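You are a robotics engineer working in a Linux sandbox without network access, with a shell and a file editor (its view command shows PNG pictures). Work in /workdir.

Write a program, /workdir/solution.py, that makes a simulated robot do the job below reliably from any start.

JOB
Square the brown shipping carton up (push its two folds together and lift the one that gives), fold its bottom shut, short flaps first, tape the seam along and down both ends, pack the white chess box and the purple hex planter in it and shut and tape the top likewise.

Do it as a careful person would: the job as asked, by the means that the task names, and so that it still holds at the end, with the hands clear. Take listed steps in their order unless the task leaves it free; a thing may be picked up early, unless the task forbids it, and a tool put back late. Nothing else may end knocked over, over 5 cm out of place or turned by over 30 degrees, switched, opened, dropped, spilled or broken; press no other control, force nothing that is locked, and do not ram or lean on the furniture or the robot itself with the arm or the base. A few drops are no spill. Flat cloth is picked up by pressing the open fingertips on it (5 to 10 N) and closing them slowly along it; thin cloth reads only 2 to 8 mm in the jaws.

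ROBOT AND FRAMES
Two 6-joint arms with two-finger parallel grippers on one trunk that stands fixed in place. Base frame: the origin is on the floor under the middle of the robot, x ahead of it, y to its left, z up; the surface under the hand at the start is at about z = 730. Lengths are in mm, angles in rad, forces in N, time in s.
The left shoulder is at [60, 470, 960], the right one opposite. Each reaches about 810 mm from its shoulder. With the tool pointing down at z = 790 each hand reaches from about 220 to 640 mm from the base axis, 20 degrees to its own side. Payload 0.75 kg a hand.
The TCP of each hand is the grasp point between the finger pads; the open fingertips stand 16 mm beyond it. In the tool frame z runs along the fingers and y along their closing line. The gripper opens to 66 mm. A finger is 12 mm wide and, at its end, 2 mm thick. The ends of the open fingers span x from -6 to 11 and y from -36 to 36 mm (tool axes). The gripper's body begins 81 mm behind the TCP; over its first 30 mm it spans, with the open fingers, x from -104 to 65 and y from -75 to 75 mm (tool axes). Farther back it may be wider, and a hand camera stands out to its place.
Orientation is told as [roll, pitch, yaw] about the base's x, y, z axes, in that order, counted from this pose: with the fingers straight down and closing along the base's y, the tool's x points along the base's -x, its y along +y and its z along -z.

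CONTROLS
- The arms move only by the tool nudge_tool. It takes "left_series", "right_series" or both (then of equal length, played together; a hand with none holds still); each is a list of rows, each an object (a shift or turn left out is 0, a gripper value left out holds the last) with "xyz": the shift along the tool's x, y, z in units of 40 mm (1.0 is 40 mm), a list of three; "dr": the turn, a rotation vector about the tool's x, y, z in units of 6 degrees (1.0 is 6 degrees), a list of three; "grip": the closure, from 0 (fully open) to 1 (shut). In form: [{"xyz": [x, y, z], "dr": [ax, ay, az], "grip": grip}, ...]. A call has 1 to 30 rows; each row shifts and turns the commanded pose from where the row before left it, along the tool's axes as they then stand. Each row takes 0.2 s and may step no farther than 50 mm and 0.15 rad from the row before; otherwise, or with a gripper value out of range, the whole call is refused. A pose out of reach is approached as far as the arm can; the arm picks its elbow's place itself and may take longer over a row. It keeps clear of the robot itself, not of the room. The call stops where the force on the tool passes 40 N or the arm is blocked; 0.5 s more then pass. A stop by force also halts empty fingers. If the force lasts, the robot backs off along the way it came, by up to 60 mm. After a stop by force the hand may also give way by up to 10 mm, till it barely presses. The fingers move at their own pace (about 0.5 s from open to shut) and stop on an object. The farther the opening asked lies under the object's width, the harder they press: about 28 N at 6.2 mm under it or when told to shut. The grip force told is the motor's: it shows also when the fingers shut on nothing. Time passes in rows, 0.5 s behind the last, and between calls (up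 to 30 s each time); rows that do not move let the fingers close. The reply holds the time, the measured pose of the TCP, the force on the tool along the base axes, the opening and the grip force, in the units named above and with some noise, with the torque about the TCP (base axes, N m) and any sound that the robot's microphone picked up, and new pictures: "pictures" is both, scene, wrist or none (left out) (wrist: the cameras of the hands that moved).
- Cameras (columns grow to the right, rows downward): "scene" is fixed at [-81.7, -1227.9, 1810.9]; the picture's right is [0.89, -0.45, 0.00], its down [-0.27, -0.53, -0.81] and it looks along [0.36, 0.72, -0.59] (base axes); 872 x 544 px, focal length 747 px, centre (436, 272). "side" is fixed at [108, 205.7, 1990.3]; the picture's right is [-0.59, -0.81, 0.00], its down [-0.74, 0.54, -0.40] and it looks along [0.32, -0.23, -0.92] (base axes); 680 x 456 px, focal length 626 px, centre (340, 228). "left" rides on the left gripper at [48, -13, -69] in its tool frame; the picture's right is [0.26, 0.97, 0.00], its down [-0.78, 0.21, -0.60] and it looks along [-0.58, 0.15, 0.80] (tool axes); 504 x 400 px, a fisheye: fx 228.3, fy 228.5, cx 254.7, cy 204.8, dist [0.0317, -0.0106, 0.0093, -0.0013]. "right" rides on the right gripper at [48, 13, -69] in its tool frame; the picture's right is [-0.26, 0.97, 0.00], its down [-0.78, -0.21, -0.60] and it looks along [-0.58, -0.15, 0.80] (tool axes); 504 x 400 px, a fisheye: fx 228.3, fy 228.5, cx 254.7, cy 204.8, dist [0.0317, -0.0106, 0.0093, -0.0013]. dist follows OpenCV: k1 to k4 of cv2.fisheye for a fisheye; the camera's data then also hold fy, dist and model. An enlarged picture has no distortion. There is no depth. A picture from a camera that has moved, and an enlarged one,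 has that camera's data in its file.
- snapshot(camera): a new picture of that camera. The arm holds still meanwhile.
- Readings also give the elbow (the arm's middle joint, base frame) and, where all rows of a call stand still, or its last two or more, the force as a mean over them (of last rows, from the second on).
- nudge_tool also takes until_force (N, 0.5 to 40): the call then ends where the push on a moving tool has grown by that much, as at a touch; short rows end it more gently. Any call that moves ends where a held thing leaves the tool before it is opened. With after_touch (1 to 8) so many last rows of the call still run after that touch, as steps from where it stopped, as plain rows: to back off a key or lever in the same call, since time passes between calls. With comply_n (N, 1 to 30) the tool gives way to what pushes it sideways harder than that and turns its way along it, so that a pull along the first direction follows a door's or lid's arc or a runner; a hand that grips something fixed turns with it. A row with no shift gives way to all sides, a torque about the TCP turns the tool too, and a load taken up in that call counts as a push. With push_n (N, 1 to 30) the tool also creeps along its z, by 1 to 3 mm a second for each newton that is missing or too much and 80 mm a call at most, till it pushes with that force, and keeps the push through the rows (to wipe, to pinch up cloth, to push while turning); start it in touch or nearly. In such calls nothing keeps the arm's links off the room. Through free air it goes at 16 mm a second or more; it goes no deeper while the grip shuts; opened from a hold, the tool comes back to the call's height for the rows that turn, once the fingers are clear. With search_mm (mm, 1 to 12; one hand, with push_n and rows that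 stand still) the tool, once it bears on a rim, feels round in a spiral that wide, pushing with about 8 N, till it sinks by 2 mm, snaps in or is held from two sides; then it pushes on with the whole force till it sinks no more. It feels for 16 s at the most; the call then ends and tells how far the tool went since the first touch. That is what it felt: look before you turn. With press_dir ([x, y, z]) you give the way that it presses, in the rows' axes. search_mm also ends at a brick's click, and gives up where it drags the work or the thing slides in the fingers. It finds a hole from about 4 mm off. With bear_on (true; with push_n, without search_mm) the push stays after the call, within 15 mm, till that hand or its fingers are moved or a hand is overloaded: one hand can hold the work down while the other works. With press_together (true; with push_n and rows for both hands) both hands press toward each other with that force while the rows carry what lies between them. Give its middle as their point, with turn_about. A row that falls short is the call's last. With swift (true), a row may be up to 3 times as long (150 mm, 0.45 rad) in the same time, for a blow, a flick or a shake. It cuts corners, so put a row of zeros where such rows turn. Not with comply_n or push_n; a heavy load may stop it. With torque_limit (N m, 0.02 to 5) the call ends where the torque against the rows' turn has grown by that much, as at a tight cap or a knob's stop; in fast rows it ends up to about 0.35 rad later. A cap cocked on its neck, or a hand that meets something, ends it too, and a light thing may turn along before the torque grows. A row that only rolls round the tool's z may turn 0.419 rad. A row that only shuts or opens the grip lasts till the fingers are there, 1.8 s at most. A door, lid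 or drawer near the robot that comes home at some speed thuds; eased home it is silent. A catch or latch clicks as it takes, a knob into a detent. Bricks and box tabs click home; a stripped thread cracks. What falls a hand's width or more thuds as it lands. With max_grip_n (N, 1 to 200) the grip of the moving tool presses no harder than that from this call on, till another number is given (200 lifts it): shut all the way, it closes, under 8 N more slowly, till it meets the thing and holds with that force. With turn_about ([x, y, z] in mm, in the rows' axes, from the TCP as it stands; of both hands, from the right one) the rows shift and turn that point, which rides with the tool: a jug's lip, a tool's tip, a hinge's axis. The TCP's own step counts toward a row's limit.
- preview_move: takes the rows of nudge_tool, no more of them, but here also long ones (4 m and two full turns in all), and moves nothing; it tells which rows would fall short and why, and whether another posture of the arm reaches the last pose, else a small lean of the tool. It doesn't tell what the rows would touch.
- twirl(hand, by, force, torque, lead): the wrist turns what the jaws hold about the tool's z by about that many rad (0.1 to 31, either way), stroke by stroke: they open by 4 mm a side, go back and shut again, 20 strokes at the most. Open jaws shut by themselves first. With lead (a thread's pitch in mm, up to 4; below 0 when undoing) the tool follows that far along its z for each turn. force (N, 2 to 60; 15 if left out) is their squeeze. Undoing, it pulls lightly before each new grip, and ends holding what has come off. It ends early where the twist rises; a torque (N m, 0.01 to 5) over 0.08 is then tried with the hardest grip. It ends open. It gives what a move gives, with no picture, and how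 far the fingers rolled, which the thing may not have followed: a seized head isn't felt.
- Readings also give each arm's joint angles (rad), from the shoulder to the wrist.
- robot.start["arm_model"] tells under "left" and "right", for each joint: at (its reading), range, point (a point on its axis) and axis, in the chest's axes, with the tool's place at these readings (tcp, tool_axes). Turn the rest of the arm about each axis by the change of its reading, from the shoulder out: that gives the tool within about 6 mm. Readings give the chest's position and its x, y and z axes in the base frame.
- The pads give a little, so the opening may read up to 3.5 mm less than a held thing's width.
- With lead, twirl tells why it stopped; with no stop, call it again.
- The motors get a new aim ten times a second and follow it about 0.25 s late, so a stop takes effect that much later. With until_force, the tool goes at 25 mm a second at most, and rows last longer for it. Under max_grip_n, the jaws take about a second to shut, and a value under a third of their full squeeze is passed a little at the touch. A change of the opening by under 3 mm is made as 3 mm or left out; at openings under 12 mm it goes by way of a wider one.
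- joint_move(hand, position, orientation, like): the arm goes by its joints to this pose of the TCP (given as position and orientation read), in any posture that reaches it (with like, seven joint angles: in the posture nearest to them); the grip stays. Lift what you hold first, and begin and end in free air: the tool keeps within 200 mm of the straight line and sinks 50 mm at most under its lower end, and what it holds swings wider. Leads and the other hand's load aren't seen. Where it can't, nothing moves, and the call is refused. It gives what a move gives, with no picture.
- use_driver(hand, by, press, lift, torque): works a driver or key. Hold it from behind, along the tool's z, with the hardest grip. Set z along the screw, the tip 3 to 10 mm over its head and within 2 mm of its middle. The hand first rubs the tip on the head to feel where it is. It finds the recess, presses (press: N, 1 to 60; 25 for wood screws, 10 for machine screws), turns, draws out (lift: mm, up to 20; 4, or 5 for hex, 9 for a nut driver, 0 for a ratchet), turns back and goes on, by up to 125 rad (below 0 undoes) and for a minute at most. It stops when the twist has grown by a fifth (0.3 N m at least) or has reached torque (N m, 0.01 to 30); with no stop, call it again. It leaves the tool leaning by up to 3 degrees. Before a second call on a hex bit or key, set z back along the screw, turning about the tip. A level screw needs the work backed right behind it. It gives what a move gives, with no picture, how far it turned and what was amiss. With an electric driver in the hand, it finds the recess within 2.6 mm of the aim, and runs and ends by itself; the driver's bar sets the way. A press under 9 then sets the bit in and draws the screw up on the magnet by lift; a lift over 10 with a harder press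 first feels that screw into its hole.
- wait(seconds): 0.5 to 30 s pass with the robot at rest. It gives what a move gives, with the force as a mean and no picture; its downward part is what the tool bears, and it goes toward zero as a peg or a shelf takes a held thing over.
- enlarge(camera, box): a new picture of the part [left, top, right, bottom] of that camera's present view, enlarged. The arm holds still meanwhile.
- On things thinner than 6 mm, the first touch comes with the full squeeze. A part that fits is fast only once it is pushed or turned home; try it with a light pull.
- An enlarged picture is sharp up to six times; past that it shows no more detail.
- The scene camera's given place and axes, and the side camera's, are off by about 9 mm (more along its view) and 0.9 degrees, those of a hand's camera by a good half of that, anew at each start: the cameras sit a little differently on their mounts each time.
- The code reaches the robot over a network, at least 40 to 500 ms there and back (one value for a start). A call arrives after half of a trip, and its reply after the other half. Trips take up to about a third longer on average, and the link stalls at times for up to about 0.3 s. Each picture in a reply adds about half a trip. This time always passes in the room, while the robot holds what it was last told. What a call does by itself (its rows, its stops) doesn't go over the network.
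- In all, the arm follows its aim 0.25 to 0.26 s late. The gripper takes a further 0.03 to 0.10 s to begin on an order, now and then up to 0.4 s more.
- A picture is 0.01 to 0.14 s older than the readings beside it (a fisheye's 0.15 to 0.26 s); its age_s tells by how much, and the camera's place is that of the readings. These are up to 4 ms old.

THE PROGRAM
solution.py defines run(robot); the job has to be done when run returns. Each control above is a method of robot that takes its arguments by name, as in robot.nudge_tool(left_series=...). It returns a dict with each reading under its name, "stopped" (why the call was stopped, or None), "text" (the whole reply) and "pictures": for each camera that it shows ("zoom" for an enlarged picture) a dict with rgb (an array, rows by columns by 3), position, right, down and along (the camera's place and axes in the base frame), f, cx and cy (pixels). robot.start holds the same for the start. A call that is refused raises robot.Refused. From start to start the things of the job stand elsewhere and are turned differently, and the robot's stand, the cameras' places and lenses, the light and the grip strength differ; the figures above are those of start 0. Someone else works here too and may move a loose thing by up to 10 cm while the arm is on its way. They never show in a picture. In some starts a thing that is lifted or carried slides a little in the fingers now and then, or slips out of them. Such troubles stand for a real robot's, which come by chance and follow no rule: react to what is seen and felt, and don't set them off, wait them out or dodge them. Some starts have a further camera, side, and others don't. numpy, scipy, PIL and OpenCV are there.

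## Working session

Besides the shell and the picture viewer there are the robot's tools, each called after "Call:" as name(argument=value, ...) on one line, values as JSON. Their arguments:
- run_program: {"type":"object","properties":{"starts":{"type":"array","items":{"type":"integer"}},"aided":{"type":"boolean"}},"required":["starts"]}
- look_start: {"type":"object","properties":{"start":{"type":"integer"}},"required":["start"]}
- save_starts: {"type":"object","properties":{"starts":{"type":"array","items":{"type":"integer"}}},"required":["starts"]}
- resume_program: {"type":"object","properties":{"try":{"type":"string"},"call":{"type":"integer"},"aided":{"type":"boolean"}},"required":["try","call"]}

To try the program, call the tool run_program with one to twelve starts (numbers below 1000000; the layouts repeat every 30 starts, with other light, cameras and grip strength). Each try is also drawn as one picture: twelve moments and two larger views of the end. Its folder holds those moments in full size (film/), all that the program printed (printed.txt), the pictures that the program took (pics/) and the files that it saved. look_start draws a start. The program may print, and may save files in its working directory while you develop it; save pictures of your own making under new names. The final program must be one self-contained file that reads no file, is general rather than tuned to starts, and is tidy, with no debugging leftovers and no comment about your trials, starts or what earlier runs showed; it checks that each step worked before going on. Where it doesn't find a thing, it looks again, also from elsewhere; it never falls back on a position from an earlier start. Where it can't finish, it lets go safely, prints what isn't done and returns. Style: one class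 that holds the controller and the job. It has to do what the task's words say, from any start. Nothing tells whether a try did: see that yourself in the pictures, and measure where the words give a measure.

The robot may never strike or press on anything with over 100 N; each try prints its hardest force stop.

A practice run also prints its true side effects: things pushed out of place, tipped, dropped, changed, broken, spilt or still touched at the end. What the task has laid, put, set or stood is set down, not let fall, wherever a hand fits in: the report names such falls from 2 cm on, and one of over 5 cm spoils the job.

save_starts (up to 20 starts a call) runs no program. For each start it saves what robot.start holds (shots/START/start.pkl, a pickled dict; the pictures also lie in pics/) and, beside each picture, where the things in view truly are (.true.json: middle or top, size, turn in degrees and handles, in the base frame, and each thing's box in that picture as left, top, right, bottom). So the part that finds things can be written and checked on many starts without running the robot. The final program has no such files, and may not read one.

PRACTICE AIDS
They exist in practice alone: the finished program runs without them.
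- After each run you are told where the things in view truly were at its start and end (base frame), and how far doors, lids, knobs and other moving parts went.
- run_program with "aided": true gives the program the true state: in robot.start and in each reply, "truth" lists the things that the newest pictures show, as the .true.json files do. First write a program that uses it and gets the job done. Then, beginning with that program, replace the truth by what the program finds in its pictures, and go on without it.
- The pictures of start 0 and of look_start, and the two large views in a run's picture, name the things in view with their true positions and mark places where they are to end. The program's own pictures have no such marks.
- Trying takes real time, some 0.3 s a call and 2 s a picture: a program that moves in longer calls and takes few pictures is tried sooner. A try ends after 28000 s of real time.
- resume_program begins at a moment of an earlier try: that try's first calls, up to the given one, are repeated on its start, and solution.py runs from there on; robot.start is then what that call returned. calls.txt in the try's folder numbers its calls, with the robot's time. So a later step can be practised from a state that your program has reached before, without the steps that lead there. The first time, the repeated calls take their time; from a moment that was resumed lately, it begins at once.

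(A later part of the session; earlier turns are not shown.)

```bash
cd /workdir; ls; wc -l src/*.py dev/*.py tests/*.py
```

```text
dev
pics
runs
shots
solution.py
src
start0
tests
tools
view
   115 src/00_head.py
   314 src/10_arm.py
   220 src/20_see.py
   115 src/25_shapes.py
    95 src/30_survey.py
   105 src/40_carry.py
   139 src/50_flat.py
    72 src/60_flaps.py
     3 src/99_tail.py
    21 dev/cam.py
    21 dev/clear.py
    17 dev/data.py
    17 dev/fake.py
    30 dev/flip.py
    75 dev/gun.py
    72 dev/hook.py
   224 dev/lib.py
     5 dev/off.py
    29 dev/sim.py
   131 dev/steps.py
    25 dev/vis.py
    27 tests/common.py
    32 tests/flip.py
     8 tests/t.py
    29 tests/v.py
  1941 total
```

```bash
cd /workdir; cat src/00_head.py src/10_arm.py
```

```text
"""Squares a flat carton, shuts and tapes its bottom, packs it, and shuts and tapes its top.

Lengths are in mm, forces in N; angles are in degrees unless they belong to a joint.
"""
from collections import namedtuple
from itertools import product
from types import SimpleNamespace

import cv2
import numpy as np
from scipy.spatial import ConvexHull
from scipy.spatial.distance import cdist
from scipy.spatial.transform import Rotation

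X, Y, Z = np.eye(3)
LEVEL = np.array([1.0, 1.0, 0.0])
DOWN = np.diag([-1.0, 1.0, -1.0])
HANDS = ("left", "right")
TABLE = 730.0
Unfinished = RuntimeError

# A pose of the TCP, with the closure of the grip and the force with which the hand is to push there.
Way = namedtuple("Way", "p R grip push", defaults=(None, None))
# A convex body in its place, with the weights of log red, green and blue by which it stands out.
Part = namedtuple("Part", "body p R tint")
# The middle and axes of the carton (x along the long walls, y along the tube), the angle between its walls, and
# how far its flaps are folded: those at the -y and the +y end, each on the -x, +x, -z and +z wall.
Carton = namedtuple("Carton", "p R angle flaps")


def vec(*values):
    return np.array(values if len(values) > 1 else values[0], float)


def norm(v):
    return float(np.linalg.norm(v))


def unit(v):
    return vec(v) / norm(v)


def sin(degrees):
    return np.sin(np.radians(degrees))


def cos(degrees):
    return np.cos(np.radians(degrees))


def wrap(degrees, period=360.0):
    return (degrees + period / 2) % period - period / 2


def heading(v):
    return float(np.degrees(np.arctan2(v[1], v[0])))


def toward(degrees):
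    return vec(cos(degrees), sin(degrees), 0)


def spin(rotation_vector):
    return cv2.Rodrigues(vec(rotation_vector))[0]


def swing(axis, angles):
    """The rotations about a unit axis by any array of angles in rad."""
    K = np.cross(np.eye(3), axis)
    angles = np.asarray(angles)[..., None, None]
    return np.eye(3) + np.sin(angles) * K + (1 - np.cos(angles)) * (K @ K)


def turn(axis, degrees):
    return spin(unit(axis) * np.radians(degrees))


def twist(R):
    return Rotation.from_matrix(R).as_rotvec()


def frame(z, y):
    """The rotation whose z axis is z and whose y axis is as near to y as can be."""
    z = unit(z)
    y = unit(y - z * (y @ z))
    return np.column_stack([np.cross(y, z), y, z])


def solid(corners, spacing=9.0, above=-np.inf):
    """A convex body: its faces, and points along its edges (above a height) with the two faces that meet at each."""
    hull = ConvexHull(vec(corners))
    samples = []
    for face, (triangle, neighbours) in enumerate(zip(hull.simplices, hull.neighbors)):
        for k, other in enumerate(neighbours):
            sides = hull.equations[[face, other]]
            if other > face and sides[0, :3] @ sides[1, :3] < 0.998:
                a, b = hull.points[np.delete(triangle, k)]
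                count = round(norm(b - a) / spacing) if max(a[2], b[2]) > above else 0
                samples += [(a + (b - a) * (i + 0.5) / count, unit(b - a), sides) for i in range(count)]
    points, tangents, sides = map(np.array, zip(*samples))
    return SimpleNamespace(faces=np.unique(hull.equations.round(5), axis=0), half=np.abs(hull.points).max(0),
                           points=points, tangents=tangents, sides=sides)


def block(*size):
    return solid(vec(list(product((-0.5, 0.5), repeat=3))) * size)


def prism(radius, height, sides):
    return solid([toward(360 * k / sides) * radius + Z * z * height for k in range(sides) for z in (-0.5, 0.5)])


class CartonPacker:
    """The controller of the two arms, the vision, and the job."""

    # ------------------------------------------------------------------ the arms

    SHOULDER = {"left": vec(60, 470, 960), "right": vec(60, -470, 960)}
    UPPER_ARM, FOREARM, HAND, ELBOW_OFFSET = 305.94, 300.0, 200.0, 0.1974
    JOINT_LOW = vec(-3.054, -1.815, 0.035, -3.054, -1.832, -3.054)
    JOINT_HIGH = vec(3.054, 1.2217, 3.106, 3.054, 2.199, 3.054)
    STIFFNESS = vec(43, 265, 227, 10.4, 37.1, 10.4)  # N m per rad
    FRICTION = vec(4.5, 10, 9.5, 3.5, 3, 6) / 1000  # rad by which a joint trails its aim
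    UNBORNE = vec(0, 11, 6, 2, 3, 0)  # weight at the hand that each joint's motor doesn't make up for
    EFFORT = vec(450, 450, 350, 120, 160, 60)  # mm of way that a rad of each joint counts as
    FINGERTIP = vec(4, 0, 16)

    def __init__(self, robot):
        self.robot = robot
        self.reading = dict(robot.start)
        self.sounds = []
        self.errors = {h: np.zeros(12) for h in HANDS}  # of the six joints' readings, and of the camera's mount
        self.aim = {h: self.forward(h, self.angles(h)) for h in HANDS}
        self.goal = {h: Way(*self.pose(h)) for h in HANDS}
        self.lead = {h: np.zeros(6) for h in HANDS}
        self.trim = {h: np.zeros(3) for h in HANDS}
        self.point = {h: self.FINGERTIP for h in HANDS}
        self.load = {h: None for h in HANDS}
        self.held = {h: np.zeros((0, 4)) for h in HANDS}
        self.adrift = set(HANDS)
        self.tone = {h: np.zeros(3) for h in HANDS}
        self.things = {}
        self.places = {}
        self.carton = None
        self.dice = np.random.default_rng(0)

    def links(self, hand, q):
        """The point and axis of each joint, and the pose of the TCP, at these joint angles."""
        side = 1 if hand == "right" else -1
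        p, R, joints = self.SHOULDER[hand], np.eye(3), []
        chain = ((side * Z, 0, 0), (Y, self.ELBOW_OFFSET, self.UPPER_ARM), (Y, -self.ELBOW_OFFSET, self.FOREARM),
                 (side * Z, 0, 0), (Y, 0, 0), (side * Z, 0, self.HAND))
        for angle, (axis, offset, length) in zip(np.moveaxis(q, -1, 0), chain):
            joints.append((p, R @ axis))
            R = R @ (swing(axis, angle + offset) if angle.ndim else spin(axis * (angle + offset)))
            p = p + R[..., 2] * length
        return joints, p, R

    def forward(self, hand, q):
        return self.links(hand, q)[1:]

    def joints(self, hand, p, R):
        """The joint angles for a pose of the TCP, or None where the arm is too short."""
        side = 1 if hand == "right" else -1
        w = p - R[:, 2] * self.HAND - self.SHOULDER[hand]
        bend = (w @ w - self.UPPER_ARM ** 2 - self.FOREARM ** 2) / (2 * self.UPPER_ARM * self.FOREARM)
        if abs(bend) > 0.985:
            return None
        elbow = np.arccos(bend)
        waist = np.arctan2(w[1], w[0])
        pitch = (np.arctan2(np.hypot(w[0], w[1]), w[2])
                 - np.arctan2(self.FOREARM * np.sin(elbow), self.UPPER_ARM + self.FOREARM * bend))
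        M = (spin(Z * waist) @ spin(Y * (pitch + elbow))).T @ R
        return vec(side * waist, pitch - self.ELBOW_OFFSET, elbow + self.ELBOW_OFFSET,
                   side * np.arctan2(M[1, 2], M[0, 2]), np.arccos(np.clip(M[2, 2], -1, 1)),
                   side * np.arctan2(M[2, 1], -M[2, 0]))

    def spare(self, hand, q):
        """How far, in rad, these joint angles stay from their limits, from a straight elbow and from a wrist flip."""
        q = q - self.errors[hand][:6]
        return min((q - self.JOINT_LOW).min(), (self.JOINT_HIGH - q).min(), q[..., 4].min() - 0.15, q[..., 2].min() - 0.4)

    def margin(self, hand, ways):
        """What the joints have to spare along these poses."""
        Q = [self.joints(hand, w[0], w[1]) for w in ways]
        if any(q is None for q in Q):
            return -9.0
        return -1.0 if len(Q) > 1 and np.abs(np.diff(Q, axis=0)).max() > 2.0 else self.spare(hand, vec(Q))

    def choose(self, hand, plans, ignore=None):
        """Of (cost, poses) plans, the poses that are cheapest once joint limits and nearby things are counted."""
        best = (np.inf, None)
        for cost, ways in sorted(plans, key=lambda plan: plan[0]):
            margin = self.margin(hand, ways) if cost < best[0] else -1
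            if margin > 0.02:
                cost += 200 * max(0, 0.2 - margin)
                if ignore is not None:
                    gap = self.clearance(hand, vec([self.joints(hand, w.p, w.R) for w in ways]), ignore).min()
                    cost += 3 * max(0, 12 - gap)
                best = min(best, (cost, ways), key=lambda plan: plan[0])
        if best[1] is None:
            raise Unfinished(f"the {hand} hand has no posture for the next move")
        return best[1]

    def angles(self, hand):
        return np.delete(vec(self.reading[hand + "_joint angles"]), 2)

    def true_angles(self, hand):
        return self.angles(hand) + self.errors[hand][:6]

    def pose(self, hand):
        """Where the TCP truly is, by the readings and their known errors."""
        return self.forward(hand, self.true_angles(hand))

    def tip(self, hand):
        p, R = self.pose(hand)
        return p + R @ self.point[hand]

    def width(self, hand):
        return self.reading[hand + "_width"]

    def call(self, name, **arguments):
        reply = getattr(self.robot, name)(**arguments)
        self.reading.update(reply)
        self.sounds += [line for line in reply.get("text", "").split("\n") if line.startswith("heard")]
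        return reply

    def yielding(self, hand, q, way):
        """The joint offsets that make up for the arm's sag and its load, and bring about the wanted push."""
        joints, p, R = self.links(hand, q)

        def torques(point, force):
            return vec([np.cross(axis, p + R @ point - at) @ force for at, axis in joints]) / 1000

        torque = torques(-100 * Z, Z) * self.UNBORNE
        if self.load[hand] is not None:
            torque += torques(self.load[hand][0], Z * self.load[hand][1])
        if way.push is not None:
            torque += torques(self.point[hand], way.push)
        return torque / self.STIFFNESS

    def between(self, hand, a, b, share, by_joints):
        """The pose that lies this share of the way from a to b."""
        if by_joints:
            qa, qb = self.joints(hand, a.p, a.R), self.joints(hand, b.p, b.R)
            if qa is None or qb is None:
                raise Unfinished(f"the {hand} hand can't reach {b.p.round()}")
            p, R = self.forward(hand, qa + (qb - qa) * share)
        else:
            p, R = a.p + (b.p - a.p) * share, a.R @ spin(twist(a.R.T @ b.R) * share)
        pushes = [np.zeros(3) if w.push is None else w.push for w in (a, b)]
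        return Way(p, R, b.grip, pushes[0] + (pushes[1] - pushes[0]) * share)

    def sample(self, routes, step, by_joints):
        """Cuts the hands' routes into equally many poses that lie at most step apart."""
        poses = {h: [] for h in routes}
        last = {h: self.goal[h] for h in routes}
        for i in range(max(map(len, routes.values()))):
            ends = {h: Way(*route[min(i, len(route) - 1)]) for h, route in routes.items()}
            count = 1
            for h, end in ends.items():
                probe = [self.between(h, last[h], end, k / 6, by_joints) for k in range(7)]
                for a, b in zip(probe, probe[1:]):
                    count = max(count, 6 * norm(b.p - a.p) / step, 6 * norm(twist(a.R.T @ b.R)) / 0.135,
                                6 * norm(b.push - a.push) / 4)
            count = int(np.ceil(count - 1e-6))
            for h, end in ends.items():
                poses[h] += [self.between(h, last[h], end, (k + 1) / count, by_joints) for k in range(count)]
            last = ends
        return poses

    def aims(self, hand, poses):
        """What has to be commanded for the soft, sticking joints to pass through these poses."""
        before = self.joints(hand, self.goal[hand].p, self.goal[hand].R)
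        lead, aims = self.lead[hand], []
        for way in poses:
            q = self.joints(hand, way.p, way.R)
            trimmed = self.joints(hand, way.p + self.trim[hand], way.R)
            if q is None or trimmed is None or np.abs(q - before).max() > 1.2:
                raise Unfinished(f"the {hand} hand can't reach {way.p.round()}")
            lead = np.clip(lead + 4 * (q - before), -self.FRICTION, self.FRICTION)
            aimed = trimmed - self.errors[hand][:6] + lead + self.yielding(hand, q, way)
            limited = np.clip(aimed, self.JOINT_LOW + 0.01, self.JOINT_HIGH - 0.01)
            if np.abs(limited - aimed).max() > 0.08:
                raise Unfinished(f"the {hand} hand can't reach {way.p.round()}")
            aims.append(Way(*self.forward(hand, limited), way.grip))
            before = q
        return aims, lead

    def move(self, left=None, right=None, step=42.0, by_joints=False, **options):
        """Moves one hand or both through the given poses; tells whether they got to the end."""
        routes = {h: r if isinstance(r, list) else [r] for h, r in zip(HANDS, (left, right)) if r is not None}
        poses = self.sample(routes, step, by_joints)
        planned = {h: self.aims(h, poses[h]) for h in routes}
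        rows, reached = {h: [] for h in routes}, []
        last = {h: Way(*self.aim[h]) for h in routes}
        for ends in zip(*(planned[h][0] for h in routes)):
            ends = dict(zip(routes, ends))
            count = int(1 + max(max(norm(e.p - last[h].p) / 49, norm(twist(last[h].R.T @ e.R)) / 0.148)
                                for h, e in ends.items()))
            for k in range(count):
                for h, end in ends.items():
                    a, b = last[h], self.between(h, last[h], end, 1 / (count - k), False)
                    row = {"xyz": (a.R.T @ (b.p - a.p) / 40).tolist(),
                           "dr": (np.degrees(twist(a.R.T @ b.R)) / 6).tolist()}
                    rows[h].append(row if b.grip is None else {**row, "grip": float(b.grip)})
                    last[h] = b
                reached.append(dict(last))
        for first in range(0, len(reached), 30):
            series = {h + "_series": rows[h][first:first + 30] for h in routes}
            reply = self.call("nudge_tool", **series, **options)
            if reply["stopped"] or "out of reach" in reply["text"] or "fell short" in reply["text"]:
                for h in routes:
                    self.aim[h], self.goal[h] = self.forward(h, self.angles(h)), Way(*self.pose(h))
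                    self.lead[h], self.trim[h] = np.zeros(6), np.zeros(3)
                    self.adrift.add(h)
                return False
            for h in routes:
                self.aim[h] = reached[first:first + 30][-1][h][:2]
        for h in routes:
            self.goal[h], self.lead[h] = poses[h][-1], planned[h][1]
        return True

    def anchor(self):
        """Commands a pose in absolute terms for each hand whose aim is no longer known exactly."""
        for hand in sorted(self.adrift):
            p, R = self.aim[hand]
            try:
                self.call("joint_move", hand=hand, position=p.tolist(),
                          orientation=Rotation.from_matrix(R @ DOWN).as_euler("xyz").tolist())
                self.adrift.discard(hand)
            except self.robot.Refused:
                continue

    def lag(self, hand):
        """How far the hand's working point still is from where it was sent."""
        return self.goal[hand].p + self.goal[hand].R @ self.point[hand] - self.tip(hand)

    def shifted(self, hand, by=(0, 0, 0), grip=None):
        return Way(self.goal[hand].p + vec(by), self.goal[hand].R, grip)

    def grip(self, hand, closure, force=200):
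        return self.move(**{hand: self.goal[hand]._replace(grip=closure)}, max_grip_n=force)

    def settle(self, hand, tolerance=2.0, axes=np.eye(3)):
        """Corrects the aim of a hand that is free along these axes till it is where it was sent."""
        for _ in range(3):
            lag = self.lag(hand) @ axes.T @ axes
            if norm(lag) < tolerance:
                return
            self.trim[hand] = np.clip(self.trim[hand] + lag, -15, 15)
            self.move(**{hand: self.goal[hand]})

    def at_tip(self, point, R, grip=None, push=None):
        """The pose that puts the middle of the fingertips at a point."""
        return Way(point - R @ self.FINGERTIP, R, grip, push)

    # ------------------------------------------------------------------ ways through the room

    # Balls (x, y, z, radius, in the tool's axes) that fill a shut hand; the first four move with the fingers.
    BALLS = vec((3, 4, 0, 16), (3, -4, 0, 16), (0, 22, -42, 25), (0, -22, -42, 25), (0, 58, -90, 25), (0, -58, -90, 25),
                (0, 0, -95, 30), (54, 0, -85, 20), (-82, 0, -105, 34), (-40, 0, -120, 30), (0, 0, -145, 38),
                (0, 0, -200, 45))
    ROOM = {"table": [Part(block(1400, 2000, 200), vec(400, 0, TABLE - 100), np.eye(3), None)],
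            "platform": [Part(block(600, 1500, 300), vec(-110, 0, 690), np.eye(3), None)]}

    def balls(self, hand, q, with_load=True):
        """Middles and radii of balls that fill the arm, the hand and what it holds."""
        joints, p, R = self.links(hand, q)
        local = np.vstack([self.BALLS, self.held[hand][:None if with_load else 0]])
        local[:4, 1] += np.sign(local[:4, 1]) * self.width(hand) / 2
        shoulder, elbow, wrist = (joints[k][0] for k in (1, 2, 4))
        arm = [wrist + (elbow - wrist) * share for share in (0.25, 0.5, 0.75, 1)] + [(elbow + shoulder) / 2]
        return (np.concatenate([p[..., None, :] + local[:, :3] @ np.swapaxes(R, -1, -2), np.stack(arm, -2)], -2),
                np.append(local[:, 3], np.full(len(arm), 48)))

    def clearance(self, hand, q, ignore=()):
        """How far the arm keeps from the room, the things in it and the other arm."""
        middles, radii = self.balls(hand, q)
        other = HANDS[hand == "left"]
        others, other_radii = self.balls(other, self.true_angles(other))
        gaps = [(cdist(middles.reshape(-1, 3), others) - other_radii - 12).min(1).reshape(middles.shape[:-1])]
        for part in (part for name, parts in {**self.ROOM, **self.things}.items() if name not in ignore for part in parts):
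            beyond = np.abs((middles - part.p) @ part.R) - part.body.half
            gaps.append(np.linalg.norm(np.maximum(beyond, 0), axis=-1) + np.minimum(beyond.max(-1), 0))
        return (np.min(gaps, 0) - radii).min(-1)

    def route(self, hand, way):
        """Joint angles on a short way to a pose that keeps clear of everything."""
        ends = [self.joints(hand, w.p, w.R) for w in (self.goal[hand], way)]
        if ends[0] is None or ends[1] is None:
            raise Unfinished(f"the {hand} hand can't reach {way.p.round()}")
        first, last = ends
        at_ends = self.clearance(hand, vec(ends))
        shares = np.linspace(0, 1, 9)[1:, None]

        def costs(vias):
            stops = np.concatenate([np.broadcast_to(first, (len(vias), 1, 6)), vias,
                                    np.broadcast_to(last, (len(vias), 1, 6))], 1)
            q = (stops[:, :-1, None] + np.diff(stops, axis=1)[:, :, None] * shares).reshape(len(vias), -1, 6)
            wanted = np.minimum(32, np.minimum(*(gap - 3 + 0.2 * np.linalg.norm((q - end) * self.EFFORT, axis=-1)
                                                 for gap, end in zip(at_ends, ends))))
            outreach = np.sin(q[..., 1] + self.ELBOW_OFFSET) + np.sin(q[..., 1] + q[..., 2])
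            lack = np.maximum(wanted - self.clearance(hand, q), 100 * (0.45 - outreach)).max(1).clip(0)
            return np.linalg.norm(np.diff(stops, axis=1) * self.EFFORT, axis=-1).sum(1) + 60 * lack, lack

        best = first + (last - first) * vec(1 / 3, 2 / 3)[:, None]
        if costs(best[None])[1][0] == 0:
            return [last]
        dice = self.dice
        low, high = np.maximum(self.JOINT_LOW + 0.15, vec(-9, -9, 0.6, -9, 0.3, -9)), self.JOINT_HIGH - 0.15
        for scale in (1, 1, 0.6, 0.4, 0.25, 0.15, 0.1):
            vias = best + scale * (dice.normal(size=(160, 2, 6)) + dice.normal(size=(160, 1, 6))) * 90 / self.EFFORT.clip(200)
            vias[:20] = vec(ends) + dice.normal(size=(20, 2, 6)) * 0.08 - vec(0, 0.3, 0, 0, 0, 0)
            vias = np.concatenate([best[None], np.clip(vias, low, high)])
            cost, lack = costs(vias)
            best = vias[cost.argmin()]
        if lack[cost.argmin()] > 14:
            raise Unfinished(f"the {hand} hand finds no free way to {way.p.round()}")
        return [*best, last]

    def travel(self, hand, way, step=42.0):
        """Takes a hand to a pose through free air."""
        self.trim[hand] = np.zeros(3)
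        for _ in range(3):
            ways = [Way(*self.forward(hand, q), way.grip) for q in self.route(hand, way)]
            if self.move(**{hand: ways}, by_joints=True, step=step):
                return
        raise Unfinished(f"the {hand} hand is held up on its way to {way.p.round()}")
```

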